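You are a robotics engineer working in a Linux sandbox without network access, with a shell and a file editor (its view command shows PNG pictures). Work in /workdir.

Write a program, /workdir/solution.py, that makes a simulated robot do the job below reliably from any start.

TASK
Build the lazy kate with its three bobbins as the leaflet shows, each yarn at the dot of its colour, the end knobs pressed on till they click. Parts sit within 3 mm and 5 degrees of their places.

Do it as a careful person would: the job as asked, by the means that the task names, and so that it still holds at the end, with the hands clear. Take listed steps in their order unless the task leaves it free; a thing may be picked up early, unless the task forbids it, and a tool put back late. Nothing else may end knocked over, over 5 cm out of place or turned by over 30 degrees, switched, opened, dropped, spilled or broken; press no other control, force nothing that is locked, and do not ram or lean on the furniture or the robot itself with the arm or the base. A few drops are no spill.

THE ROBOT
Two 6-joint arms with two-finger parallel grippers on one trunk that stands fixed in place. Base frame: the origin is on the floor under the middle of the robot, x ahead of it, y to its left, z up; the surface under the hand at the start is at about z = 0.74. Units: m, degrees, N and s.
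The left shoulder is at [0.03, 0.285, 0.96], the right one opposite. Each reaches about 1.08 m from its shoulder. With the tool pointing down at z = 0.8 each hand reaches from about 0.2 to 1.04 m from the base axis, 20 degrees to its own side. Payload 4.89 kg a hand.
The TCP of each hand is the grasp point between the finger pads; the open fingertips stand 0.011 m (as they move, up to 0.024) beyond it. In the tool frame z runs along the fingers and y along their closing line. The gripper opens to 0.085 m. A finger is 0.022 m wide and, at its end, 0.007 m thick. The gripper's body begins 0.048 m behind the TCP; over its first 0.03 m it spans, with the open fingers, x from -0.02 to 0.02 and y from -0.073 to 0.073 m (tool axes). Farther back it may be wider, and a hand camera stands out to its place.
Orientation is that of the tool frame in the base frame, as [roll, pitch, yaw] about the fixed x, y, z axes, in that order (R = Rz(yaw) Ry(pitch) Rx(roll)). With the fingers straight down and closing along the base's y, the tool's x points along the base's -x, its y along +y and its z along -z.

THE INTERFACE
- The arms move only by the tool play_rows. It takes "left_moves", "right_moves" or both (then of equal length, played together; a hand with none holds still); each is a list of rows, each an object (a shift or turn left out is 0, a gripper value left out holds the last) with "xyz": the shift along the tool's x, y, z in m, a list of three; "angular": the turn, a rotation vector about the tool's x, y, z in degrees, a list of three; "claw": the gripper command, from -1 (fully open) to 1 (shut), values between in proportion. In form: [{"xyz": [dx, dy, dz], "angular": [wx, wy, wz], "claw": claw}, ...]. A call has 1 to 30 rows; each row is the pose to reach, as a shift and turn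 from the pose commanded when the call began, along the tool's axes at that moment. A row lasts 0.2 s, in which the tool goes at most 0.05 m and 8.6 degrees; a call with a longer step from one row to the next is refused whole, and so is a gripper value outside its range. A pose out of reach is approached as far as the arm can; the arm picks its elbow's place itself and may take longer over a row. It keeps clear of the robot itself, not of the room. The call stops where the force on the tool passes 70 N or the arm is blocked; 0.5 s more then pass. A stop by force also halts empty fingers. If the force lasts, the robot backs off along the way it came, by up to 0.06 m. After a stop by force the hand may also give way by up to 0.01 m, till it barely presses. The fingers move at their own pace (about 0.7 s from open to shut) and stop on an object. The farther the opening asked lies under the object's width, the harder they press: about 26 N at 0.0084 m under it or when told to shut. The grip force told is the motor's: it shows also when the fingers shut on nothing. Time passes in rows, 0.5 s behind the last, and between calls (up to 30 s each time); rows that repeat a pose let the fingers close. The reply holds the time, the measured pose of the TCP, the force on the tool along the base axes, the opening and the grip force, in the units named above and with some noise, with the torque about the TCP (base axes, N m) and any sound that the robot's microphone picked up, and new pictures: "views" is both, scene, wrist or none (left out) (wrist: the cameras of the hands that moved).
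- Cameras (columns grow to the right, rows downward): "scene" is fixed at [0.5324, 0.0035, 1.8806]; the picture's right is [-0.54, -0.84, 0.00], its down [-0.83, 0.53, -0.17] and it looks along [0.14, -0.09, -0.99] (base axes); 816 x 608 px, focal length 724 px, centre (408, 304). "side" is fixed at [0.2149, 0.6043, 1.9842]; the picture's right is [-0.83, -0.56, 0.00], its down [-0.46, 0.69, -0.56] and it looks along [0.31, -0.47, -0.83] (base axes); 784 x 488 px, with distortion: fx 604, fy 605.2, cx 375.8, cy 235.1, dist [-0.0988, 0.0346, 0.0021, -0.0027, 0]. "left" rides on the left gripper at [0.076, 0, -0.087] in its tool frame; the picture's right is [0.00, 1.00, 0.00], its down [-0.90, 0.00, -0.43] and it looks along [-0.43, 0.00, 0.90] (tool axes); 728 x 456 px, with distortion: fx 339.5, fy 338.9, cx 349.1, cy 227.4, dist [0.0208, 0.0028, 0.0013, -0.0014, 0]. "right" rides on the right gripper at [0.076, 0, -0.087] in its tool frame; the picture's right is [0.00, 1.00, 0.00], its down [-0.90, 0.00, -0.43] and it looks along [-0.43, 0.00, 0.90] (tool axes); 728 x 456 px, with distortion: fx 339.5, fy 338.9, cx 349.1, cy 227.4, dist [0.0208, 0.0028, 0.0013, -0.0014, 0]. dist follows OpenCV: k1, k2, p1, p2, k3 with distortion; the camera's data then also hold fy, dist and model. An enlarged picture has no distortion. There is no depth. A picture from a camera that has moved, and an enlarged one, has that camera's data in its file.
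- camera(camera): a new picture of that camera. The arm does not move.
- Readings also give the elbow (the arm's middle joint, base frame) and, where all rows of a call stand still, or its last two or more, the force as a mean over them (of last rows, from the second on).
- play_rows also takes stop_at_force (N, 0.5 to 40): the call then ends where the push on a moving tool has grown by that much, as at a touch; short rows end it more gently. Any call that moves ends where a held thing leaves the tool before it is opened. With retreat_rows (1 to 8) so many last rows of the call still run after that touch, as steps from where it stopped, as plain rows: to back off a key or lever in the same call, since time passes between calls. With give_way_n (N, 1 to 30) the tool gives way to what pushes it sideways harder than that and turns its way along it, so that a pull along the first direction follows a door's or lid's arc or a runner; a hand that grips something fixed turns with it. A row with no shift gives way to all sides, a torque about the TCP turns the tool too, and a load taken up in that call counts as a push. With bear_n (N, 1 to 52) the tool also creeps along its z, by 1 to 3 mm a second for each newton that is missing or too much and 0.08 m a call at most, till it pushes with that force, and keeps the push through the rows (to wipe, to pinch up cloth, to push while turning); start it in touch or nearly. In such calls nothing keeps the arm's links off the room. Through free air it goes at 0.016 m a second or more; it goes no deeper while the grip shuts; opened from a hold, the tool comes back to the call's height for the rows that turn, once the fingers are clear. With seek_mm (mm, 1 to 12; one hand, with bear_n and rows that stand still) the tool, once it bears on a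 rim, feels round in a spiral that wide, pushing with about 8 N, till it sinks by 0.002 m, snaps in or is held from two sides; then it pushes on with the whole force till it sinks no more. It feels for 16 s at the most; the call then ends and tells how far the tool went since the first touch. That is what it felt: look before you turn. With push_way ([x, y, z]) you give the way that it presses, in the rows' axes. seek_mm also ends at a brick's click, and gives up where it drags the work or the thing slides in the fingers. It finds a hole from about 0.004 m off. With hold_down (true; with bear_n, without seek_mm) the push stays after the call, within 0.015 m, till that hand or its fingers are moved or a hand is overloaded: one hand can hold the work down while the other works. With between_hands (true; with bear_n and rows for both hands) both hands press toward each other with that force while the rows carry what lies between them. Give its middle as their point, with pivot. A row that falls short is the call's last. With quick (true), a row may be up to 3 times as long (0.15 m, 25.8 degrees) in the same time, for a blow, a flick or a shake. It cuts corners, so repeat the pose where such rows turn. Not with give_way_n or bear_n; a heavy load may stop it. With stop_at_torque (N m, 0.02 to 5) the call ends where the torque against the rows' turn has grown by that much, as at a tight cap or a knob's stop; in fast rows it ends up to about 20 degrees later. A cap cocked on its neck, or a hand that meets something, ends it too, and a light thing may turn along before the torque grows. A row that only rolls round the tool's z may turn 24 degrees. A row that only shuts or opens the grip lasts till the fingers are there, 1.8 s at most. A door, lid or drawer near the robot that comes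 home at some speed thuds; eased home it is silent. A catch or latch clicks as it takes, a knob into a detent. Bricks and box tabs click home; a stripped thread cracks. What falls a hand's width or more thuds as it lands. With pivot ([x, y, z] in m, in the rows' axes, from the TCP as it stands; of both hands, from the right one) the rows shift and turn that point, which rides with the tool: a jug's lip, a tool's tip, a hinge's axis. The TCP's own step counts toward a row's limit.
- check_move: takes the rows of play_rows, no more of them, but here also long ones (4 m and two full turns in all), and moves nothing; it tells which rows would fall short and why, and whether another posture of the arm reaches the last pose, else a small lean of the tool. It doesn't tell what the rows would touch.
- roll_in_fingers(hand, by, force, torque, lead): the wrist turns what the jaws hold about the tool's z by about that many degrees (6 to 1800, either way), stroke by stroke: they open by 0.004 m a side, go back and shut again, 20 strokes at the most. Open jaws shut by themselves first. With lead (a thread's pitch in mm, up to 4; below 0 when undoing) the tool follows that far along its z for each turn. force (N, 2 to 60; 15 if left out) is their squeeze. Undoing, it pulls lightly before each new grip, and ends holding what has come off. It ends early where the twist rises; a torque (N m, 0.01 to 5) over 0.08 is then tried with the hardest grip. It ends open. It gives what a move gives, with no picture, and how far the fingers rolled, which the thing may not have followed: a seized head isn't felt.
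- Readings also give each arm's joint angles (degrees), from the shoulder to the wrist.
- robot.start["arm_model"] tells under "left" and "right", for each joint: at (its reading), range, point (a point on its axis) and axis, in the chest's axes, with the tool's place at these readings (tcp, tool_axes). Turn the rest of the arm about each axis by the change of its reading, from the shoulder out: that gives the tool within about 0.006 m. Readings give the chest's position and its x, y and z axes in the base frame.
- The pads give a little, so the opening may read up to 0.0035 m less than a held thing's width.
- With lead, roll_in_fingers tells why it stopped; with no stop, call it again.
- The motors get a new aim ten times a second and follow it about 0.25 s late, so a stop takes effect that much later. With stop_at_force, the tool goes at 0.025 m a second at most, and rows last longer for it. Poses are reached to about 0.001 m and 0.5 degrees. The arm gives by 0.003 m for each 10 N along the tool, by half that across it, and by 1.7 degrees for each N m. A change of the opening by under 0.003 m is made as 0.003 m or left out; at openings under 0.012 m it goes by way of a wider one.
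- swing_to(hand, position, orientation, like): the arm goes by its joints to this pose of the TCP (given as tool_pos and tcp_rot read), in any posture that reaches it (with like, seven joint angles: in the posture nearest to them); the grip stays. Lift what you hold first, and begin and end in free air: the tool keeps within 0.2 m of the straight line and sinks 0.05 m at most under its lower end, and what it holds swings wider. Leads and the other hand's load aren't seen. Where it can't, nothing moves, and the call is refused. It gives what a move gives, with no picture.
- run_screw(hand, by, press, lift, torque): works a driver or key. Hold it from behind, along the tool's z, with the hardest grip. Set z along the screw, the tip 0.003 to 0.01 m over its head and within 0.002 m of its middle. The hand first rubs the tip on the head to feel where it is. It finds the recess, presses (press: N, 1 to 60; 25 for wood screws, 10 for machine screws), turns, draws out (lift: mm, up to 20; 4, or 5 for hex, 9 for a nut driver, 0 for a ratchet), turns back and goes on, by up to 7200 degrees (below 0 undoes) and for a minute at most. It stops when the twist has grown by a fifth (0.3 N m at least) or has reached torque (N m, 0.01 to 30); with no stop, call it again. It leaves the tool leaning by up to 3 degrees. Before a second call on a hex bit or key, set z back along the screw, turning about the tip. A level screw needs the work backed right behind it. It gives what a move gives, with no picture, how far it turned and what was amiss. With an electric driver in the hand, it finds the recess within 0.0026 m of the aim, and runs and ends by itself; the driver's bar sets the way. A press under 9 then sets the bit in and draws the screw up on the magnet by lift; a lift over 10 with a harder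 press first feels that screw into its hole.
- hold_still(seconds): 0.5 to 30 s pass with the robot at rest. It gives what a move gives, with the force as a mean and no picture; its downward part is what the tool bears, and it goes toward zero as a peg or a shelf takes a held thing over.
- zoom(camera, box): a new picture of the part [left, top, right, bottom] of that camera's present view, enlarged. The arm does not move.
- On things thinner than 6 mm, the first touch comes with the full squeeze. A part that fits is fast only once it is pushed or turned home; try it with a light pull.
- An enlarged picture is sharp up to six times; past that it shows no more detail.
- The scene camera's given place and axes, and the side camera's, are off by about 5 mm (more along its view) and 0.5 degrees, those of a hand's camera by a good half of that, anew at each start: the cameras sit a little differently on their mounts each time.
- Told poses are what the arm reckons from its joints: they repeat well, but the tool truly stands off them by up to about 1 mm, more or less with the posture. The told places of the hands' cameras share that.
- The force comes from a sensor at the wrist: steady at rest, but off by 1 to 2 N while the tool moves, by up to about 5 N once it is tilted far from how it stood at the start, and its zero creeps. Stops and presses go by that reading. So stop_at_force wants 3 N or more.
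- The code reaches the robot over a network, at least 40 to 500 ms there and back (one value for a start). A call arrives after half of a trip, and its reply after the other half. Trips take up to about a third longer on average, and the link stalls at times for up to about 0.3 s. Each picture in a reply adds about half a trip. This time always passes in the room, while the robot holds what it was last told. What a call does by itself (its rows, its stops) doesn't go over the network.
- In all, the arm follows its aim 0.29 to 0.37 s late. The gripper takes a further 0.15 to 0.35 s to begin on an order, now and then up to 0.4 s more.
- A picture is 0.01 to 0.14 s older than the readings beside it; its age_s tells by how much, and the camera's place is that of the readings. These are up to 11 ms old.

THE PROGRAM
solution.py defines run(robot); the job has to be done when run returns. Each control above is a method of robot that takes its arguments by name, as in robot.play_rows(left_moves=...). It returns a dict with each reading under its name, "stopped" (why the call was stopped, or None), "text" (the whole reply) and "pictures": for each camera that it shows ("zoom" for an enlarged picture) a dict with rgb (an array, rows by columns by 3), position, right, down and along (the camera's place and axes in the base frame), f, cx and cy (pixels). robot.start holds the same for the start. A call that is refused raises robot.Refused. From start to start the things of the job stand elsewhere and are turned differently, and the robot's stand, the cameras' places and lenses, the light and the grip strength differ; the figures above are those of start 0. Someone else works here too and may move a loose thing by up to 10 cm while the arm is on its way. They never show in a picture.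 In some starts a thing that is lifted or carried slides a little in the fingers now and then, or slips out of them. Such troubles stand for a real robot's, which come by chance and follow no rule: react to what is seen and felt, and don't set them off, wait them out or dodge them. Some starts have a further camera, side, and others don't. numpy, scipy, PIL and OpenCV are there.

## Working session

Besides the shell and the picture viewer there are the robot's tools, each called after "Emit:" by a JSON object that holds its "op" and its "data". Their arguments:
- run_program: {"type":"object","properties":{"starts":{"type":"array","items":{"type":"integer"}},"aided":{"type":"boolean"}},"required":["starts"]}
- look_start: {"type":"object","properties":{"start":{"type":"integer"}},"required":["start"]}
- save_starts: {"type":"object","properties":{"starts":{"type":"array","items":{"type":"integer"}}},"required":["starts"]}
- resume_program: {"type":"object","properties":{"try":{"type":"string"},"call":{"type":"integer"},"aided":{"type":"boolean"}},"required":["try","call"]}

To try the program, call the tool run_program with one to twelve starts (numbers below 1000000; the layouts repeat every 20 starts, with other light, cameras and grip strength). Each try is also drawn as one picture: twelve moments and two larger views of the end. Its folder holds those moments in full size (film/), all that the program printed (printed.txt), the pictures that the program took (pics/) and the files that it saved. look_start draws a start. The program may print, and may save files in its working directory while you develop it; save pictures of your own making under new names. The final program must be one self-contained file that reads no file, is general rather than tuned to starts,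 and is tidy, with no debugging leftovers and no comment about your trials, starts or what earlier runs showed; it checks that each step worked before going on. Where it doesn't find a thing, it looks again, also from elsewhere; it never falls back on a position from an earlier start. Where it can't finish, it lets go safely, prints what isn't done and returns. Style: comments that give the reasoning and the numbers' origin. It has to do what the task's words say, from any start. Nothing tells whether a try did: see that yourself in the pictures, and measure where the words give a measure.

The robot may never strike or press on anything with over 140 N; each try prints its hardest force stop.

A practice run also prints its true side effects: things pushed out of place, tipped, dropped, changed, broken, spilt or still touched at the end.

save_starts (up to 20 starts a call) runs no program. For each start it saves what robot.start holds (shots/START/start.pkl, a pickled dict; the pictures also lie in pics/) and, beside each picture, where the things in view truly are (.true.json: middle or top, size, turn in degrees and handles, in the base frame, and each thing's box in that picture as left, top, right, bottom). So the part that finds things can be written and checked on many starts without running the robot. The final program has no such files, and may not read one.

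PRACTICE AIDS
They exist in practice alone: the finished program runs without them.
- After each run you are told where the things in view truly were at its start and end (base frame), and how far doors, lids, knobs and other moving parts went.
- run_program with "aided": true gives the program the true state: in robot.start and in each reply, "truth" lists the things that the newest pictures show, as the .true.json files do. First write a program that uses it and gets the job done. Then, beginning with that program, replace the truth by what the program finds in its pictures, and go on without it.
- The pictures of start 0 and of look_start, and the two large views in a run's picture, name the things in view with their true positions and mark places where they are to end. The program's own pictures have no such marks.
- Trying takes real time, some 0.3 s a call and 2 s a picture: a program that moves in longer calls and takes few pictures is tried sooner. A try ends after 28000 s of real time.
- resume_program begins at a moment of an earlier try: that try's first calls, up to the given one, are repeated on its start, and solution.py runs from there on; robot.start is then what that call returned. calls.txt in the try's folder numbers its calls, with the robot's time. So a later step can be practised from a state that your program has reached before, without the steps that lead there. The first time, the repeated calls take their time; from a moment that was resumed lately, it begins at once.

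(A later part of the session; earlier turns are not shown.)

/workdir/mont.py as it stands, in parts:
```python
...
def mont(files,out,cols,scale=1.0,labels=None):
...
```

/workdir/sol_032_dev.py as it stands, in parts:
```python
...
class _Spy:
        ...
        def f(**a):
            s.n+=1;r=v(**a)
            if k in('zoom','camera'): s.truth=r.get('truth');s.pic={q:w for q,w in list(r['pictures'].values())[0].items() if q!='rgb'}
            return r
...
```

```bash
cd /workdir && cat src/f_job.py | sed -n 1,330p
```

```text
# ----------------------------------------------------------------- the job

# The leaflet's steps in their order, with how high each layer's top ends over the base. The bar
# rests on the rods' shoulders, 3 mm clear of the flanges.
TOPS = {kind: top * MM for kind, top in
        dict(rod=131, washer=9, whorl=23, core=93, flange=103, bar=118, knob=141).items()}
BITES = {"rod": 52 * MM, "core": 25 * MM, "knob": 18 * MM, "bar": 10 * MM}     # how far the fingertips reach down it
SAFE_HEIGHT = 0.19          # over the table: the finished kate is 169 mm high
SPARE = 12 * MM             # by so much the fingers open wider than a part
SEEN = 0.2                  # the agreement from which a thing counts as seen; a fit to nothing gives half of that
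FAVOURED_YAWS = 0, 0, 30, -30, 0, 60, -60, 0       # one for each attempt at a step, to try it from other sides too


def parking(hand):
    """Out of the other arm's way and of the scene camera's view of the base. A load stays over the table."""
    if hand.load:
        return Pose([0.62, 0.45 * hand.outward, 1.08], hand.aim.R)
    return Pose([0.33, 0.55 * hand.outward, 1.12], pointing_down(0))


def grasps(thing, favoured=0):
    """The ways to take a thing: (cost, tool pose). Leaning, and turning from the favoured yaw, cost a little."""
    shape = thing.shape

    def tool(tips, R):
        return Pose(tips - R[:, 2] * tip_reach(shape.width), R)

    def corner(lean):
        """How far a leaning finger's corner hangs below the middle of its tip."""
        return HALF_FINGER * abs(np.sin(np.radians(lean)))

    if thing.lies:
        # Leaning 45 degrees toward its top, the hand can stand it up. From above it can only move it.
        # A rod is too thin for leaning fingers.
        ways = [(0, 0, 45, min(22 * MM, shape.height / 2))] + [(0, 180, 45, shape.height - 22 * MM)] * (shape is CORE)
        ways += [(6 + abs(lean) / 10 + rank, half, lean, shape.height / 2 + off * MM)
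                 for half in (0, 180) for lean in (0, -20, 20)
                 for rank, off in enumerate((0, 30, 55, -30, -55) if shape is ROD else (0,))]
        toward = heading(thing.pose.axis) if thing.pose.axis[2] > -0.9 else 0       # upside down, any way will do
        for cost, half, lean, below_top in ways:
            R = pointing_down(toward + half, lean)
            room = shape.radius - 1.5 * MM - corner(lean)
            if abs(heading(-R[:, 0])) <= 110 and room > 0:
                yield cost, tool(thing.pose(-below_top * UP) + R[:, 2] * min(14 * MM, room / -R[2, 2]), R)
        return
    along, askew = half_turn(heading(thing.pose.R[:, 0])), swing(UP, thing.pose.axis)
    # The bar is taken off its middle, toward the hand's camera, which then sees an end hole.
    yaws, offs = ([along], (18, 41, 64)) if thing.kind == "bar" else (range(-110, 111, 10), (0,))
    for yaw, off, lean in itertools.product(yaws, offs, (0, -15, 15, -30, 30)):
        # The fingers' lower corner stays 2 mm over what the thing stands on.
        bite = min(BITES.get(thing.kind, 1), shape.height - 2 * MM - corner(lean))
        R = askew @ pointing_down(yaw, lean)
        # The hand comes straight down, so its fingers should close level even on a thing that leans.
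        if bite > 4 * MM and (thing.kind != "bar" or abs(R[2, 1]) < 0.2):
            cost = abs(yaw - favoured) / 60 + abs(lean) / 5 + (off - offs[0]) / 10 + 20 * abs(R[2, 1])
            yield cost, tool(thing.pose(-bite * UP) - askew @ turn(UP, yaw)[:, 0] * off * MM, R)


def attitudes(thing):
    """How a thing that was seen from afar may truly be turned: the likely ways, and the others."""
    if thing.kind == "bar":     # it rests on a broad or a narrow side, or else against or across something
        def turns(*ranges):
            return [turn(UP, heading(thing.pose.R[:, 0]) + yaw) @ turn([0, 1, 0], pitch) @ turn([1, 0, 0], roll)
                    for yaw, pitch, roll in itertools.product(*ranges)]

        return turns(range(-8, 9), [0], [0, 90]), turns(range(-6, 7, 2), range(-10, 11, 5), range(0, 180, 30))
    likely = [turn(UP, by) @ thing.pose.R for by in range(-8, 9, 4)] if thing.lies else [np.eye(3), thing.pose.R]
    # A rod may lean in its socket, a knob may lie or be upside down, and the rest may lean on a board's edge.
    tilts = {"rod": (1.5,), "knob": (90, 179)}.get(thing.kind, (10, 20, 30, 45, 60, 75, 90))
    return likely, [turn(UP, way) @ turn([0, 1, 0], tilt)
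                    for tilt in tilts for way in range(0, 360, 15 if 40 < tilt < 140 else 30)]


def plain_grip(name):
    """How a standing part sits in the fingers when it is taken from straight above."""
    thing = Thing(name, Pose())
    return Load.taken(thing, min(grasps(thing), key=lambda grasp: grasp[0])[1])


def opening_for(thing):
    return min(thing.shape.width + SPARE, FULL_OPEN)


class Job:
    """The whole build, with both hands."""

    def __init__(self, robot):
        self.robot = robot
        # A picture that shows nothing of what is sought may also leave a sum with no answer.
        self.mishaps = Setback, robot.Refused, ValueError, IndexError, cv2.error
        self.left, self.right = self.hands = [Hand(robot, "left"), Hand(robot, "right")]
        self.table = Table()
        self.scene_mount = Pose()
        self.untouched = None   # the scene camera's view before any part was taken
        self.yarns = []         # the dots' colours, place by place
        self.favoured = 0       # the yaw that the hands take where they are free to choose
        self.aimed_at = None    # the part last carried toward its place
        self.clicked = set()    # the places whose knobs were heard to click

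    # Getting about

    def travel(self, hand, *targets, opening=None):
        """Straight up, across over everything, and down through the targets."""
        self.park(self.other(hand))
        self.fly(hand, *targets, opening=opening)

    def other(self, hand):
        return self.left if hand is self.right else self.right

    def fly(self, hand, *targets, opening=None):
        """The same, wherever the other hand is. The way rises until it clears the leaflet too."""
        ends, leaflet = (hand.aim, targets[0]), self.table.leaflet
        height = max(self.safe_level(hand, end) for end in ends)
        while True:
            over = [hand.within_reach(end.raised(max(0, height - end.p[2]))) for end in ends]
            way = [over[0].nudged(k * over[0].offset_to(over[1])) for k in np.linspace(0.1, 0.9, 9)]
            if height > 1.1 or not leaflet or all(clearance(tool, FULL_OPEN, [leaflet]) > 20 * MM for tool in way):
                break
            height += 30 * MM
        legs = [[via] * int(via.p[2] > end.p[2] + 3 * MM) for via, end in zip(over, ends)]
        yaws = [heading(-end.R[:, 0]) for end in ends]
        # The last joint cannot turn through the half turn, so a wide turn is led the other way round.
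        halfway = [Pose(way[4].p, pointing_down(np.mean(yaws)))] * int(abs(yaws[1] - yaws[0]) > 150)
        legs = [*legs[0], *halfway, *legs[1], *targets]
        if hand.aim.p[2] < height - 40 * MM:        # ease off the surface, or out of a socket
            hand.move(hand.aim.raised(24 * MM), *legs, step=[12 * MM] + [FAST] * len(legs), opening=opening)
        else:
            hand.move(*legs, opening=opening)

    def safe_level(self, hand, tool):
        """The TCP's height at which the fingers and their load, turned like tool, pass over everything."""
        lowest = (hand.load.hull @ tool.R[2]).min() if hand.load else 0
        return self.table.level + SAFE_HEIGHT + max(tip_reach(0), 10 * MM - lowest)

    def park(self, hand):
        if np.linalg.norm(hand.pose.p - parking(hand).p) > 30 * MM:
            self.fly(hand, parking(hand))

    def holder(self):
        return next((hand for hand in self.hands if hand.load), None)

    # Finding the base and the parts

    def scene(self):
        """The scene camera's view, with both arms out of it."""
        for hand in self.hands:
            self.park(hand)
        return View(self.robot.camera(camera="scene")["pictures"]["scene"], self.scene_mount)

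    def hand_charts(self):
        """Wide views from the hands, for what the scene camera does not show."""
        for hand, x, y in itertools.product(self.hands, (0.62, 0.8), (0.4, 0.1)):
            self.travel(hand, hand.within_reach(Pose([x, y * hand.outward, self.table.level + 0.34], pointing_down(0))))
            yield Chart(hand.look())

    def prepare(self):
        """Measure the base and, on it, how each camera truly sits. Then list the parts."""
        self.table = table = Table()
        for chart in itertools.chain([Chart(self.scene())], self.hand_charts()):
            table.leaflet = table.leaflet or chart.leaflet(table.level)
            table.find_base(chart)
            if table.base:
                break
        else:
            raise Setback("the base is not to be seen")
        views = self.calibrate(self.right) + self.calibrate(self.left)
        table.level = table.base.p[2] - BASE.height

        # Of the three dots, blue has the most blue against red, and yellow the least blue against green.
        dots = table.base(DOTS)
        tints = np.median([tint_of(view.sample(view.blurred(1.5), view.project(dots))) for view in views], axis=0)
        blue, yellow = np.argmax(tints[:, 1] - tints[:, 0]), np.argmin(tints[:, 1])
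        if blue == yellow or np.ptp(tints[:, 1]) < 0.5:
            raise Setback("the dots' colours are unclear")
        self.yarns = ["blue" if place == blue else "yellow" if place == yellow else "red" for place in range(3)]

        # The scene camera's told place and axes are off by about 5 mm and 0.5 degrees, which is 10 mm at the table.
        view, doubt = self.scene(), [10 * MM, 10 * MM, 15 * MM, 0.5, 0.5, 1]
        seen, score = fit([view], BASE, [table.base], grid(24 * MM, 2 * MM), 2 * MM, doubt)
        if score > SEEN:
            view.camera = table.base * seen.inverse() * view.camera
            self.scene_mount = view.told.inverse() * view.camera
        self.untouched = view
        table.survey(Chart(view))

    def calibrate(self, hand):
        """Five views of the base, from different sides and angles, fix both its pose and the camera's mount."""
        base, views, matches = self.table.base, [], []
        for yaw, lean, off in ((0, 0, 17), (-70, 0, 17), (0, 20, 10), (70, 0, 17), (0, -20, 22)):
            first = not views       # it is taken from farther off and searched more widely, as the base is unsure yet
            tool = camera_on(base.p, pointing_down(yaw, lean), 0.34 if first else 0.28, off)
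            self.travel(hand, hand.within_reach(tool), opening=FULL_OPEN)
            view = hand.look(base.p, 0.15 if first else 0.11)
            turns = [by + half for by in (-3, -1.5, 0, 1.5, 3) for half in (0, 180)] if first else [0]
            poses = [resting(BASE, turn(UP, by) @ base.R, base(BASE.middle), base.p[2] - BASE.height) for by in turns]
            shifts = grid((24 if first else 10) * MM, 1.5 * MM)
            seen, score = fit([view], BASE, poses, shifts, 1.5 * MM, [5 * MM] * 3 + [0.5, 0.5, 1])
            if score < SEEN:
                raise Setback("the base is not where it was")
            if first:
                base = Pose(seen.p, turn(UP, heading(seen.R[:, 0])))
            views.append(view)
            matches.append(view.match(BASE, seen, 1.5, 0.7))

        def unpack(x):
            return Pose().nudged(x[:6]), base.nudged(np.r_[x[6:9], 0, 0, x[9]])

        def errors(x):
            mount, pose = unpack(x)
            return np.concatenate([misfit(view, m, pose, view.told * mount) * np.sqrt(m[3])
                                   for view, m in zip(views, matches)])

        best = least_squares(errors, np.zeros(10), loss="soft_l1", f_scale=0.2, x_scale=1e-3)
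        if np.median(abs(best.fun)) > 0.8:      # pixels; views that agree leave about 0.3
            raise Setback("the views of the base disagree")
        hand.mount, self.table.base = unpack(best.x)
        return views

    def sight_base(self, hand, point, margin):
        """Correct the base's place from a picture of the part round this point."""
        base, *built = self.table.kate()
        view = hand.look(point, margin)
        view.blockers += [(thing.shape, thing.pose) for thing in built]
        poses = [base.pose.nudged(np.radians([0, 0, 0, 0, 0, by])) for by in (0, -2, 2)]
        pose, score = fit([view], BASE, poses, grid(12 * MM, 1.2 * MM), 1.2 * MM, [3 * MM, 3 * MM, 0, 0, 0, 2])
        if score < SEEN:
            raise Setback("the base is not where it was")
        self.table.base = pose

    def look_round(self, attempt, name):
        """After a setback nothing is taken to be where it was.

        The scene camera looks first. If it misses a part, or if the setbacks go on, the hands look too."""
        table, holder, base = self.table, self.holder(), self.table.base
        chart = Chart(self.scene())
        table.find_base(chart)
        if not holder:
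            table.survey(chart)
            if SHAPES[name] in DISCS and table.lacks(name, 0.3):
                table.note(table.find_fallen(chart, self.untouched, name))
        if not holder and (attempt % 3 == 0 or table.lacks(name, PLAUSIBLE)):
            for chart in self.hand_charts():
                table.supplement(chart, [name])
        if table.base is not base or attempt % 3 == 2:
            hand, yaw = holder or self.nearest(table.base.p), half_turn(heading(table.base.R[:, 1]))
            self.travel(hand, hand.within_reach(camera_on(table.base.p, pointing_down(yaw), 0.45, 8)))
            self.sight_base(hand, table.base.p, 0.16)

    def nearest(self, point):
        return min(self.hands, key=lambda hand: np.linalg.norm(hand.pose.p - point))

    def locate(self, views, thing, span):
        """A loose thing's pose from close views. Which level it rests on, and how, is tried out too."""
        name, middle = "bar" if thing.kind == "bar" else thing.name, thing.middle
        shape, floors = SHAPES[name], self.table.floors(middle, 25 * MM)
        if name == "rod":
            shape, floors = rod_top(ROD.height - SOCKET_DEPTH), [self.table.level + THICK_TRAY.height]
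            middle = thing.pose(shape.middle)

        def guesses(turns):
            for R, floor in itertools.product(turns, floors):
                height = resting(shape, R, middle, floor)(shape.middle)[2]
                yield resting(shape, R, views[0].at_height(middle, height), floor)

        likely, others = attitudes(thing)
        step = min(MM, shape.width / 16)        # or a rod's tip is taken for its shoulder
        pose, score = fit(views, shape, guesses(likely), grid(span, step), step, [2 * MM, 2 * MM, MM, 1, 1, 3])

        # A wrong attitude still fits part of the bar's edges, and most of a knob's or of a disc's near a board's edge.
        sure = 0.5 if shape is BAR else 1 if shape is KNOB or shape in DISCS and len(floors) > 1 else 1.5 * SEEN
        if score < sure:
            step = np.clip(shape.width / 30, 0.5 * MM, 1.5 * MM)
            other = fit(views, shape, guesses(others), grid(span, step), step, [3 * MM] * 3 + [8] * 3)
            if other[1] > 1.15 * score:     # so many more guesses fit a little better by chance alone
                pose, score = other
        if score < SEEN:
            raise Setback(f"the {name} is not where it was")
        found = Thing(name, pose, thing.score).top_up()
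        if angle_between(found.pose.axis, UP) < (1 if name == "rod" else 4):     # within the fit's noise
            found = Thing(found.name, Pose(found.pose.p, swing(found.pose.axis, UP) @ found.pose.R), found.score)
        return found

    def locate_lying_rod(self, hand, thing):
        """Its ends lie where the lines of sight from two places, 70 mm to either side of it, meet."""
        across, sightings = unit(np.cross(UP, thing.pose.axis)), []
        # Each attempt looks from elsewhere, and so has other things behind the rod.
        over = hand.aim.shifted((across + thing.pose.axis) * self.favoured * 0.6 * MM)
        for side in (-1, 1):
            hand.move(hand.within_reach(over.shifted(across * side * 70 * MM)))
            view = hand.look(thing.hull, 45 * MM)
            sightings.append((view.camera.p, *streak(view, thing)))
        eyes, ends, thicknesses = map(np.array, zip(*sightings))
        head, foot = [crossing(eyes, ends[:, end]) for end in np.argsort(thicknesses.sum(axis=0))]
        if abs(np.linalg.norm(head - foot) - ROD.height) > 8 * MM:
            raise Setback("the rod is not where it was")
        # What it mirrors seems to lie over its axis, so it is let down until it touches something.
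        line = np.linspace(head, foot, 40)
        gap = min(other.distance(line).min() for other in self.table.things()) - ROD.radius
        top = line.mean(axis=0) + unit(head - foot) * ROD.height / 2 - np.clip(gap, 0, 4 * MM) * UP
        return Thing("rod", Pose(top, swing(UP, head - foot)), thing.score)

    # Taking and putting down

    def options(self, hand, thing, place):
        """The grasps as (rating, gap to other things, tool pose), the best first.

        A gap under 7 mm counts against a grasp, and so does an arm that is stretched, here or at the thing's place."""
        others = [other for other in self.table.things() if other.distance(thing.middle) < 0.25]
        rated = []
        for cost, tool in sorted(grasps(thing, self.favoured), key=lambda grasp: grasp[0]):
            if rated and cost > min(option[0] for option in rated) + 3.1:
                break
            gap = clearance(tool, opening_for(thing), others)
            stretch = hand.overreach(tool)
            if not thing.lies:
                stretch += self.stance(hand, Load.taken(thing, tool), place)[0]
            elif thing.shape is ROD:
                stretch += self.stance(self.other(hand), plain_grip("rod"), place)[0]
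            rated.append((cost + stretch / (2 * MM) + max(0, 7 - gap / MM) + 10 * (gap < MM), gap, tool))
        return sorted(rated, key=lambda option: option[0])

    def pick(self, name, place):
        """Go to the likeliest such part, measure it from high up and again from just above, and grip it."""
        table, thing = self.table, self.table.visit(name)
        if thing is None:
            raise Setback(f"no {name} is to be seen")
        leftward = (thing.middle - table.base.p)[1]     # all else alike, each hand serves its own side
        hand = min(self.hands, key=lambda hand: self.options(hand, thing, place)[0][0] - 5 * hand.outward * leftward)
```

```bash
cd /workdir && ls runs/059_start437/pics | head -30; cat mont.py; python - <<'E'
import cv2,glob
from mont import mont
fs=sorted(glob.glob('runs/059_start437/pics/*.png'))[:16]
mont([cv2.imread(f) for f in fs],'m.png',4,0.6,[f.split('/')[-1] for f in fs])
E
```

```text
000_left.json
000_left.png
000_right.json
000_right.png
000_scene.json
000_scene.png
000_side.json
000_side.png
004_scene.json
004_scene.png
007_zoom.json
007_zoom.png
010_scene.json
010_scene.png
013_zoom.json
013_zoom.png
016_scene.json
016_scene.png
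019_zoom.json
019_zoom.png
022_scene.json
022_scene.png
025_zoom.json
025_zoom.png
028_scene.json
028_scene.png
031_zoom.json
031_zoom.png
033_zoom.json
033_zoom.png
import sys,cv2,numpy as np
def mont(files,out,cols,scale=1.0,labels=None):
    ims=[cv2.imread(f) if isinstance(f,str) else f for f in files]
    ims=[cv2.resize(i,None,fx=scale,fy=scale,interpolation=cv2.INTER_AREA if scale<1 else cv2.INTER_CUBIC) for i in ims]
    h=max(i.shape[0] for i in ims);w=max(i.shape[1] for i in ims)
    rows=(len(ims)+cols-1)//cols
    M=np.zeros((h*rows,w*cols,3),np.uint8)
    for k,i in enumerate(ims):
        r,c=divmod(k,cols);M[r*h:r*h+i.shape[0],c*w:c*w+i.shape[1]]=i
        l=labels[k] if labels else (files[k][-28:] if isinstance(files[k],str) else str(k))
        cv2.putText(M,str(l),(c*w+4,r*h+14),0,0.45,(0,255,0),1)
    cv2.imwrite(out,M)
if __name__=='__main__':
    mont(sys.argv[4:],sys.argv[1],int(sys.argv[2]),float(sys.argv[3]))
```

View /workdir/m.png

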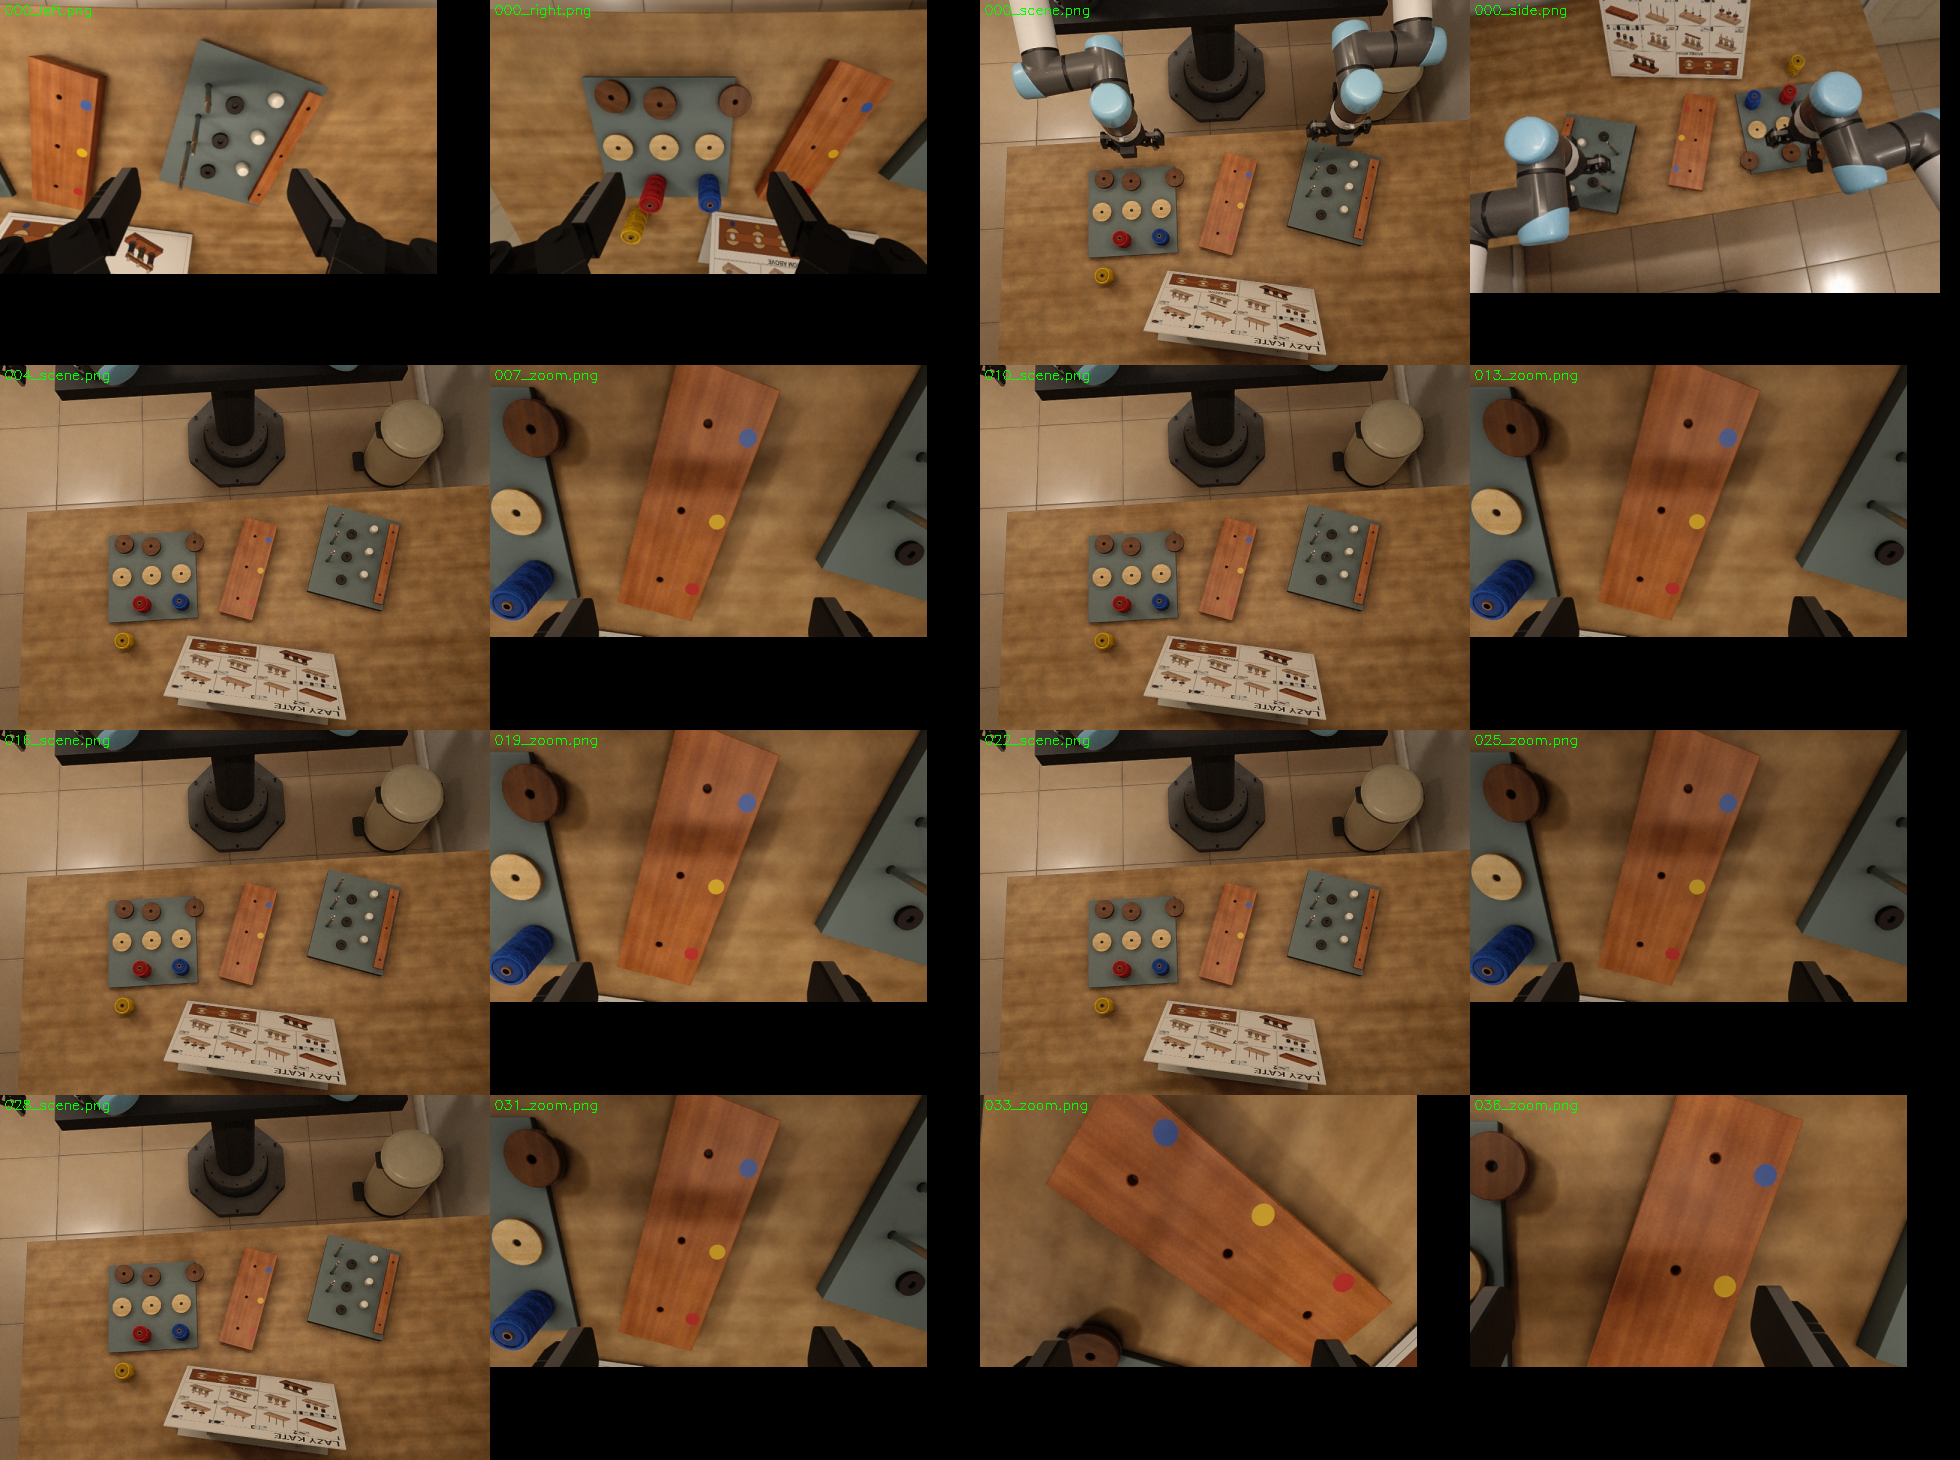

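```bash
cd /workdir && grep -n "def find_base" -A48 src/d_survey.py; grep -n "def attempt" -A40 src/f_job.py; tail -60 src/f_job.py
```

```text
282:    def find_base(self, chart):
283-        """Take the chart's word for the base where that is unknown or no longer fits its known place."""
284-        step = chart.view.pixel_size(CELLS[150, 280])
285-
286-        def score(pose):
287-            return search([chart.view], BASE, [pose], grid(4 * MM, step), step)[1]
288-
289-        for found in self.find(chart, "base", 1, 0 if self.built else PLAUSIBLE):   # bobbins cover much of its colour
290-            if self.base is None:
291-                self.base = found.pose
292-            moved = np.linalg.norm(found.middle - self.base(BASE.middle)) > 8 * MM
293-            if moved and score(found.pose) > score(self.base):
294-                R = found.pose.R @ turn(UP, 0 if found.pose.R[:, 0] @ self.base.R[:, 0] > 0 else 180)
295-                self.base = resting(BASE, R, found.middle, self.level)
296-
297-    def free_spots(self, near):
298-        """Points between the trays and the base, where there is surely table, the nearest first."""
299-        outline = cv2.convexHull(np.concatenate([board.hull[:, :2] for board in self.boards()]).astype(np.float32))
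300-        spots = [spot for spot in CELLS[::8, ::8].reshape(-1, 3)
301-                 if cv2.pointPolygonTest(outline, tuple(spot[:2]), True) > 35 * MM]
302-        return sorted(spots, key=lambda spot: np.linalg.norm(spot[:2] - near))
303-
304-    def open_way(self, thing, yaws):
305-        """The level direction, of those with these headings, in which the thing gets best clear of its neighbours."""
306-        others = [other for other in self.things() if other.hull[:, 2].max() > thing.middle[2]]
307-
308-        def gap(shift):
309-            return min([other.distance(thing.hull + shift).min() for other in others] + [30 * MM])
310-
311-        def room(way):
312-            inward = way @ unit(self.base.p - thing.middle)     # all else alike, away from the table's edges
313-            return sum(gap(way * far * MM) for far in (15, 30, 50)) + MM * inward
314-
315-        return max((turn(UP, yaw)[:, 0] for yaw in yaws), key=room)
316-
317-    def survey(self, chart):
318-        """Replace what is known by what the chart shows, as far as it sees."""
319-        def out_of_sight(things):
320-            return [thing for thing in things if not chart.view.contains(chart.view.project(thing.middle), 20)]
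321-
322-        self.trays, self.loose = out_of_sight(self.trays), out_of_sight(self.loose)
323-        self.leaflet = chart.leaflet(self.level) or self.leaflet
324-        self.supplement(chart, PARTS)
325-
326-    def supplement(self, chart, names):
327-        """Add the trays and the named parts, where the chart shows one that is not yet known."""
328-        self.leaflet = self.leaflet or chart.leaflet(self.level)
329-        if self.leaflet:
330-            chart.erase(self.leaflet, 4)
        for force in (34, 40):      # push fits take 30 N at the most
            # The arm gives 3 mm for each 10 N, so the rows have to lead well past the knob's top.
            hand.move(tool.raised(-35 * MM), step=1.5 * MM, stop_at_force=force)
            hand.move(tool.raised(25 * MM))
            if self.left.clicks + self.right.clicks > len(self.clicked):
                self.clicked.add(place)
                return
        raise Setback("the knob did not click")

    def persist(self, step, *part):
        """Try a step until it works, with a fresh look round after each setback."""
        for attempt, self.favoured in enumerate(FAVOURED_YAWS):
            try:
                if attempt and part:
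                    self.look_round(attempt, part[0])
                return step(*part)
            except self.mishaps as setback:
                print("Setback:", setback)
        raise Setback(f"{len(FAVOURED_YAWS)} attempts failed")

    def parts(self, kind):
        """One layer's parts as (name, place)."""
        places = [1] if kind == "bar" else range(3)
        return [(f"{self.yarns[place]} core" if kind == "core" else kind, place) for place in places]

    def build(self):
        self.persist(self.prepare)
        for kind in TOPS:
            # A lying part goes last, when the others have left room to stand it up.
            toppled = {thing.name for thing in self.table.loose if thing.lies}
            for name, place in sorted(self.parts(kind), key=lambda part: part[0] in toppled):
                self.persist(self.add, name, place)
                if kind == "knob":
                    self.persist(self.press, name, place)

    def undone(self):
        if not self.yarns:
            return ["the whole build"]
        left = [part for kind in TOPS for part in self.parts(kind) if part not in self.table.built]
        left += [("click", place) for place in range(3) if place not in self.clicked]
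        return [f"{name} at the {self.yarns[place]} dot" for name, place in left]

    def withdraw(self, hand):
        """Set down what the hand still holds, and take it clear."""
        for step in (lambda: hand.load and self.put_down(hand, 1), lambda: self.park(hand)):
            try:
                step()
            except self.mishaps as setback:
                print("Setback:", setback)


def run(robot):
    job = Job(robot)
    try:
        job.build()
    except Setback as setback:
        print("Giving up:", setback)
    for hand in job.hands:
        job.withdraw(hand)
    print("Not done: " + ", ".join(job.undone()) if job.undone() else "The lazy kate is built.")
```

```bash
cd /workdir && cat dv.py; cat src/c_view.py
```

```text
import numpy as np, cv2, json, pickle
from scipy.spatial.transform import Rotation as Rot
np.set_printoptions(precision=4,suppress=True,linewidth=200)
def loadpic(f):
    d=json.load(open(f.replace('.png','.json')));d['rgb']=cv2.imread(f)[:,:,::-1].copy();return d
class V:
    def __init__(s,d):
        s.rgb=d['rgb'];s.C=np.array(d['position'],float);s.A=np.array([d['right'],d['down'],d['along']],float).T
        s.f=np.array([d['f'],d.get('fy',d['f'])]);s.c=np.array([d['cx'],d['cy']]);s.dist=d.get('dist')
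    def proj(s,P):
        q=(np.asarray(P)-s.C)@s.A;x=q[...,0]/q[...,2];y=q[...,1]/q[...,2]
        if s.dist is not None:
            k1,k2,p1,p2,k3=s.dist;r=x*x+y*y;g=1+r*(k1+r*(k2+r*k3))
            x,y=x*g+2*p1*x*y+p2*(r+2*x*x),y*g+p1*(r+2*y*y)+2*p2*x*y
        return np.stack([x,y],-1)*s.f+s.c
    def plane(s,uv,z):
        d=s.A@np.r_[(np.array(uv)-s.c)/s.f,1];return s.C+d*(z-s.C[2])/d[2]
    def ortho(s,c,half,res,ex=(1,0,0),ey=(0,1,0)):
        g=np.arange(-half,half+1e-9,res);X,Y=np.meshgrid(g,g)
        uv=s.proj(np.array(c)+X[...,None]*np.array(ex)+Y[...,None]*np.array(ey)).astype(np.float32)
        return cv2.remap(s.rgb,uv[...,0],uv[...,1],cv2.INTER_CUBIC)
import glob,re
def truth(s):
    T={}
    for f in glob.glob(f'/workdir/shots/{s%20}/pics/*.true.json'):
        for t in json.load(open(f))['things']: T[(t['name'],tuple(t['centre']))]=t
    return list(T.values())
def draw(view,items,crop=None,k=1):
    im=cv2.resize(view.rgb[:,:,::-1].astype(np.uint8),None,fx=k,fy=k,interpolation=cv2.INTER_CUBIC);allp=[]
    for shape,pose in items:
        _,px,_=view.edges_of(shape,pose);allp.append(px)
        for u in px: cv2.circle(im,tuple(int(round(x*16)) for x in (u+0.5)*k-0.5),10,(0,255,0),-1,cv2.LINE_AA,4)
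    if crop and len(np.concatenate(allp)):
        a=np.concatenate(allp)*k;lo=np.maximum(a.min(0)-crop,0).astype(int);hi=(a.max(0)+crop).astype(int);im=im[lo[1]:hi[1],lo[0]:hi[0]]
    return im


# ------------------------------------------------------------------ seeing

DARK = 25               # added to a picture, so that grain in the dark is no large relative change
GREY = 125              # stands for "no change" where two pictures are compared
EDGE_STEP = 0.08        # a relative change of colour well above the grain: about 5 % in each channel
FINE_PIXEL = 0.22 * MM  # with pixels under this, both edges of a 0.8 mm chamfer show apart


class View:
    """A picture with its camera. mount corrects the told camera pose."""

    def __init__(self, picture, mount=Pose()):
        self.rgb = np.ascontiguousarray(picture["rgb"], np.float32)
        axes = np.array([picture["right"], picture["down"], picture["along"]], float).T
        self.told = Pose(picture["position"], Rotation.from_matrix(axes).as_matrix())
        self.camera = self.told * mount
        self.focal = np.array([picture["f"], picture.get("fy", picture["f"])], float)
        self.centre = np.array([picture["cx"], picture["cy"]], float) - 0.5     # told from the first pixel's corner
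        self.dist = picture.get("dist")
        self.size = np.array(self.rgb.shape[1::-1])
        self.blockers = []      # (shape, pose) of what may hide the thing looked at
        self._blurred = {}

    def project(self, points, camera=None):
        """The points' pixels, by OpenCV's lens model."""
        camera = camera or self.camera
        q = (np.asarray(points, float) - camera.p) @ camera.R
        depth = np.maximum(q[..., 2], 1e-3)
        x, y = np.clip(q[..., 0] / depth, -2, 2), np.clip(q[..., 1] / depth, -2, 2)
        if self.dist is not None:
            k1, k2, p1, p2, k3 = self.dist
            r = x * x + y * y
            gain = 1 + r * (k1 + r * (k2 + r * k3))
            x, y = x * gain + 2 * p1 * x * y + p2 * (r + 2 * x * x), y * gain + p1 * (r + 2 * y * y) + 2 * p2 * x * y
        return np.stack([x, y], -1) * self.focal + self.centre

    def contains(self, pixels, margin=3):
        return np.all((pixels >= margin) & (pixels <= self.size - 1 - margin), axis=-1)

    def pixel_size(self, point):
        """How wide a pixel is (m) at the point's depth."""
        return float((point - self.camera.p) @ self.camera.axis / self.focal[0])

    def at_height(self, point, z):
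        """Where the line of sight through point (or each of several) meets the level z."""
        ray = point - self.camera.p
        return self.camera.p + ray * (z - self.camera.p[2]) / ray[..., 2:]

    def hidden(self, points, blockers=None):
        """Whether a blocker (taken as its enclosing box) lies between the camera and each point."""
        hidden = np.zeros(points.shape[:-1], bool)
        for shape, pose in self.blockers if blockers is None else blockers:
            back = pose.inverse()
            eye = back(self.camera.p) - shape.middle
            rays = back(points) - shape.middle - eye + 1e-12
            a, b = (-shape.half - eye) / rays, (shape.half - eye) / rays
            enter, leave = np.minimum(a, b).max(-1), np.maximum(a, b).min(-1)
            hidden |= (enter < leave) & (enter < 1) & (leave > 0)
        return hidden

    def change_since(self, before):
        """The picture divided by an earlier one from the same place, so that only what has changed has edges."""
        change = copy.copy(self)
        change.rgb, change._blurred = GREY * (self.rgb + DARK) / (before.rgb + DARK) - DARK, {}
        return change

    def blurred(self, sigma):
        if sigma not in self._blurred:
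            self._blurred = {sigma: cv2.GaussianBlur(self.rgb, (0, 0), sigma) + DARK}       # only the last is kept
        return self._blurred[sigma]

    @staticmethod
    def sample(image, pixels):
        """The image's values between its pixels. remap takes only short rows, so the list is folded."""
        flat = np.asarray(pixels, np.float32).reshape(-1, 2)
        padded = np.pad(flat, ((0, -len(flat) % 1024), (0, 0))).reshape(-1, 1024, 2)
        values = cv2.remap(image, padded, None, cv2.INTER_LINEAR, borderMode=cv2.BORDER_REPLICATE)
        return values.reshape(-1, *image.shape[2:])[:len(flat)].reshape(*pixels.shape[:-1], *image.shape[2:])

    def edges_of(self, shape, pose):
        """The shape's visible edge points (own axes), their pixels and their normals in the picture."""
        points, tangents = shape.outline(pose.inverse()(self.camera.p), self.pixel_size(pose.p) < FINE_PIXEL)
        pixels = self.project(pose(points))
        along = unit(self.project(pose(points + tangents * 1e-4)) - pixels)
        keep = self.contains(pixels) & ~self.hidden(pose(points))
        return points[keep], pixels[keep], along[keep][:, ::-1] * [1, -1]

    def scores(self, shape, pose, shifts, sigma):
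        """How well the picture's edges follow the outline (0 to 1), for each shift of the pose."""
        points, _, normals = self.edges_of(shape, pose)
        if len(points) < 8:
            return np.zeros(len(shifts))
        thin = slice(None, None, 1 + len(points) // 160)       # more points cost time and tell no more
        points, normals = points[thin], normals[thin]
        image, scores = self.blurred(sigma), []

        def contrast(pixels, way):
            return np.linalg.norm(np.log(self.sample(image, pixels + way) / self.sample(image, pixels - way)), axis=-1)

        for first in range(0, len(shifts), 256):        # in batches, to keep the arrays small
            pixels = self.project(pose(points) + shifts[first:first + 256, None])
            across, along = contrast(pixels, sigma * normals), contrast(pixels, sigma * normals[:, ::-1] * [1, -1])
            # Texture and crossing edges change the picture along the outline too, and so earn nothing.
            scores.append(np.mean((across - along) / (across + along + EDGE_STEP) * self.contains(pixels), axis=1))
        return np.concatenate(scores)

    def match(self, shape, pose, reach, sigma):
        """For each outline point the nearest clear edge within reach pixels across it, with a weight."""
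        points, pixels, normals = self.edges_of(shape, pose)
        if len(points) == 0:
            return points, pixels, normals, np.zeros(0)
        offsets = np.arange(-reach - 1.5, reach + 1.6, 0.5)
        line = pixels[:, None] + offsets[:, None] * normals[:, None]
        side = normals[:, None, ::-1] * [1, -1]
        profile = sum(self.sample(self.blurred(sigma), line + side * k * sigma) for k in (-1.5, 0, 1.5)) / 3
        profile /= profile.mean(axis=1, keepdims=True)      # an edge counts alike in light and shade
        slope = np.linalg.norm(profile[:, 4:] - profile[:, :-4], axis=-1) * sigma
        left, middle, right = slope[:, :-2], slope[:, 1:-1], slope[:, 2:]
        offsets = offsets[3:-3]
        clear = (middle >= left) & (middle > right)
        strength = clear * middle ** 2 / (middle ** 2 + EDGE_STEP ** 2)
        best = np.arange(len(points)), np.argmax(strength * np.exp(-(offsets / reach) ** 2), axis=1)
        # A parabola through three slopes places the edge between the samples.
        fine = 0.25 * (left[best] - right[best]) / np.minimum(left[best] - 2 * middle[best] + right[best], -1e-9)
        found = offsets[best[1]] + np.clip(fine, -0.5, 0.5)
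        return points, pixels + found[:, None] * normals, normals, strength[best]


def grid(span, step, axes=((1, 0, 0), (0, 1, 0))):
    """All shifts up to span (one for all, or one for each axis) along the axes."""
    ticks = [np.arange(-int(s / step), int(s / step) + 1) * step for s in np.broadcast_to(span, len(axes))]
    return np.stack(np.meshgrid(*ticks), -1).reshape(-1, len(axes)) @ np.array(axes, float)


def search(views, shape, poses, shifts, step):
    """The best of the poses under the best of the shifts, which lie step apart; and its score.

    The pictures are blurred by a good half of a step, so that no edge slips between two shifts."""
    best = None
    for pose in poses:
        score = np.mean([view.scores(shape, pose, shifts, round(max(0.7, 0.6 * step / view.pixel_size(pose.p)), 1))
                         for view in views], axis=0)
        if best is None or score.max() > best[1]:
            best = pose.shifted(shifts[score.argmax()]), float(score.max())
    return best


def misfit(view, matches, pose, camera=None):
    """How far (pixels) each outline point lies across from the edge that it was matched to."""
    points, pixels, normals, _ = matches
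    return np.sum((view.project(pose(points), camera) - pixels) * normals, axis=1)


def refine(views, shape, prior, doubt, reaches):
    """The pose that fits the outline to the edges, which are sought within each of the reaches (pixels) in turn.

    doubt: how far (3 x m, 3 x degrees) the prior pose may be off."""
    pose, doubt = prior, np.array(doubt, float) * np.repeat([1, np.radians(1)], 3) + 1e-7
    for reach in reaches:
        matches = [view.match(shape, pose, reach, max(0.7, reach / 4)) for view in views]
        clear = np.concatenate([m[3] for m in matches])
        if len(clear) < 8:
            break

        def errors(trial):
            return np.concatenate([misfit(view, m, trial) for view, m in zip(views, matches)])

        for _ in range(3):
            error = errors(pose)
            slopes = np.stack([(errors(pose.nudged(d * 1e-5)) - error) / 1e-5 for d in np.eye(6)], 1) * doubt
            # Neighbouring points err together, so each counts as if it were good to 2 pixels only.
            weight = clear / (1 + (3 * error / reach) ** 2) / 2 ** 2
            off = prior.offset_to(pose) / doubt
            step = np.linalg.solve(slopes.T * weight @ slopes + np.eye(6), slopes.T @ (weight * error) + off)
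            pose = pose.nudged(-doubt * step)
    return pose


def agreement(views, shape, pose):
    """The outline's score in the view that bears it out least, on a scale (0.25 mm) that is alike for all fits."""
    sigmas = [round(max(0.8, 0.25 * MM / view.pixel_size(pose.p)), 1) for view in views]
    return float(min(view.scores(shape, pose, np.zeros((1, 3)), sigma)[0] for view, sigma in zip(views, sigmas)))


def fit(views, shape, poses, shifts, step, doubt):
    """Search, then refine. Returns the pose and its agreement with the pictures."""
    pose, _ = search(views, shape, poses, shifts, step)
    reach = max(3, 1.2 * step / min(view.pixel_size(pose.p) for view in views))
    pose = refine(views, shape, pose, doubt, np.geomspace(reach, 1.5, 5).round(1))
    return pose, agreement(views, shape, pose)


def tint_of(rgb):
    """Log red/green, log blue/green and log brightness."""
    log = np.log(rgb + 6)       # lifted, so that grain in the dark is no colour
    return np.stack([log[..., 0] - log[..., 1], log[..., 2] - log[..., 1], log.mean(-1)], -1)


def streak(view, rod):
    """A lying rod's two ends, seen on the level of its guessed middle, and how thick each of them looks.

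    Its flanks mirror the ground, so it has no outline to fit. But its back differs from what lies 6 mm to either
    side. The picture is sampled in strips along the rod, 1 mm a row and 0.5 mm a column."""
    lengthwise, sideways, best = np.arange(-115, 116) * MM, np.arange(-60, 61) * MM / 2, None
    for by in np.arange(-9, 9.1, 0.5):
        along, across, _ = turn(UP, heading(rod.pose.axis) + by).T
        points = rod.middle + lengthwise[:, None, None] * along + sideways[:, None] * across
        strip = tint_of(view.sample(view.blurred(1), view.project(points))) * [1, 1, 0.4]      # shade counts less
        ridge = np.maximum(0, np.sum((strip[:, 12:-12] - strip[:, :-24]) * (strip[:, 12:-12] - strip[:, 24:]), axis=-1))
        # The rod is the run along which a narrow band gains the most over a middling value.
        gain = np.cumsum(cv2.blur(ridge / (ridge + EDGE_STEP ** 2), (7, 1)) - 0.4, axis=0)
        run = gain - np.minimum.accumulate(gain)
        if best is None or run.max() > best[0]:
            last, column = np.unravel_index(run.argmax(), run.shape)
            first = gain[:last + 1, column].argmin()
            best = run.max(), points[[first, last], column + 12], strip[first:last, column:column + 25]
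    _, ends, strip = best
    if len(strip) < 100:        # two thirds of a rod
        raise Setback("the rod is not where it was")

    def thickness(rows):
        """Across the thin end, the shaft's pattern shows at three quarters of its width."""
        end, shaft, ticks = np.median(rows[10:22], axis=0), np.median(rows[30:42], axis=0), np.arange(-12, 13)

        def mismatch(scale, shift):
            scaled = [np.interp(ticks / scale + shift, ticks, channel) for channel in shaft.T]
            return np.sum(np.diff(end.T - scaled) ** 2)

        thin, thick = [min(mismatch(scale, shift) for shift in np.arange(-1.5, 1.6, 0.25)) for scale in (0.75, 1)]
        return np.log(thin / thick)

    return ends, [thickness(strip), thickness(strip[::-1])]
```

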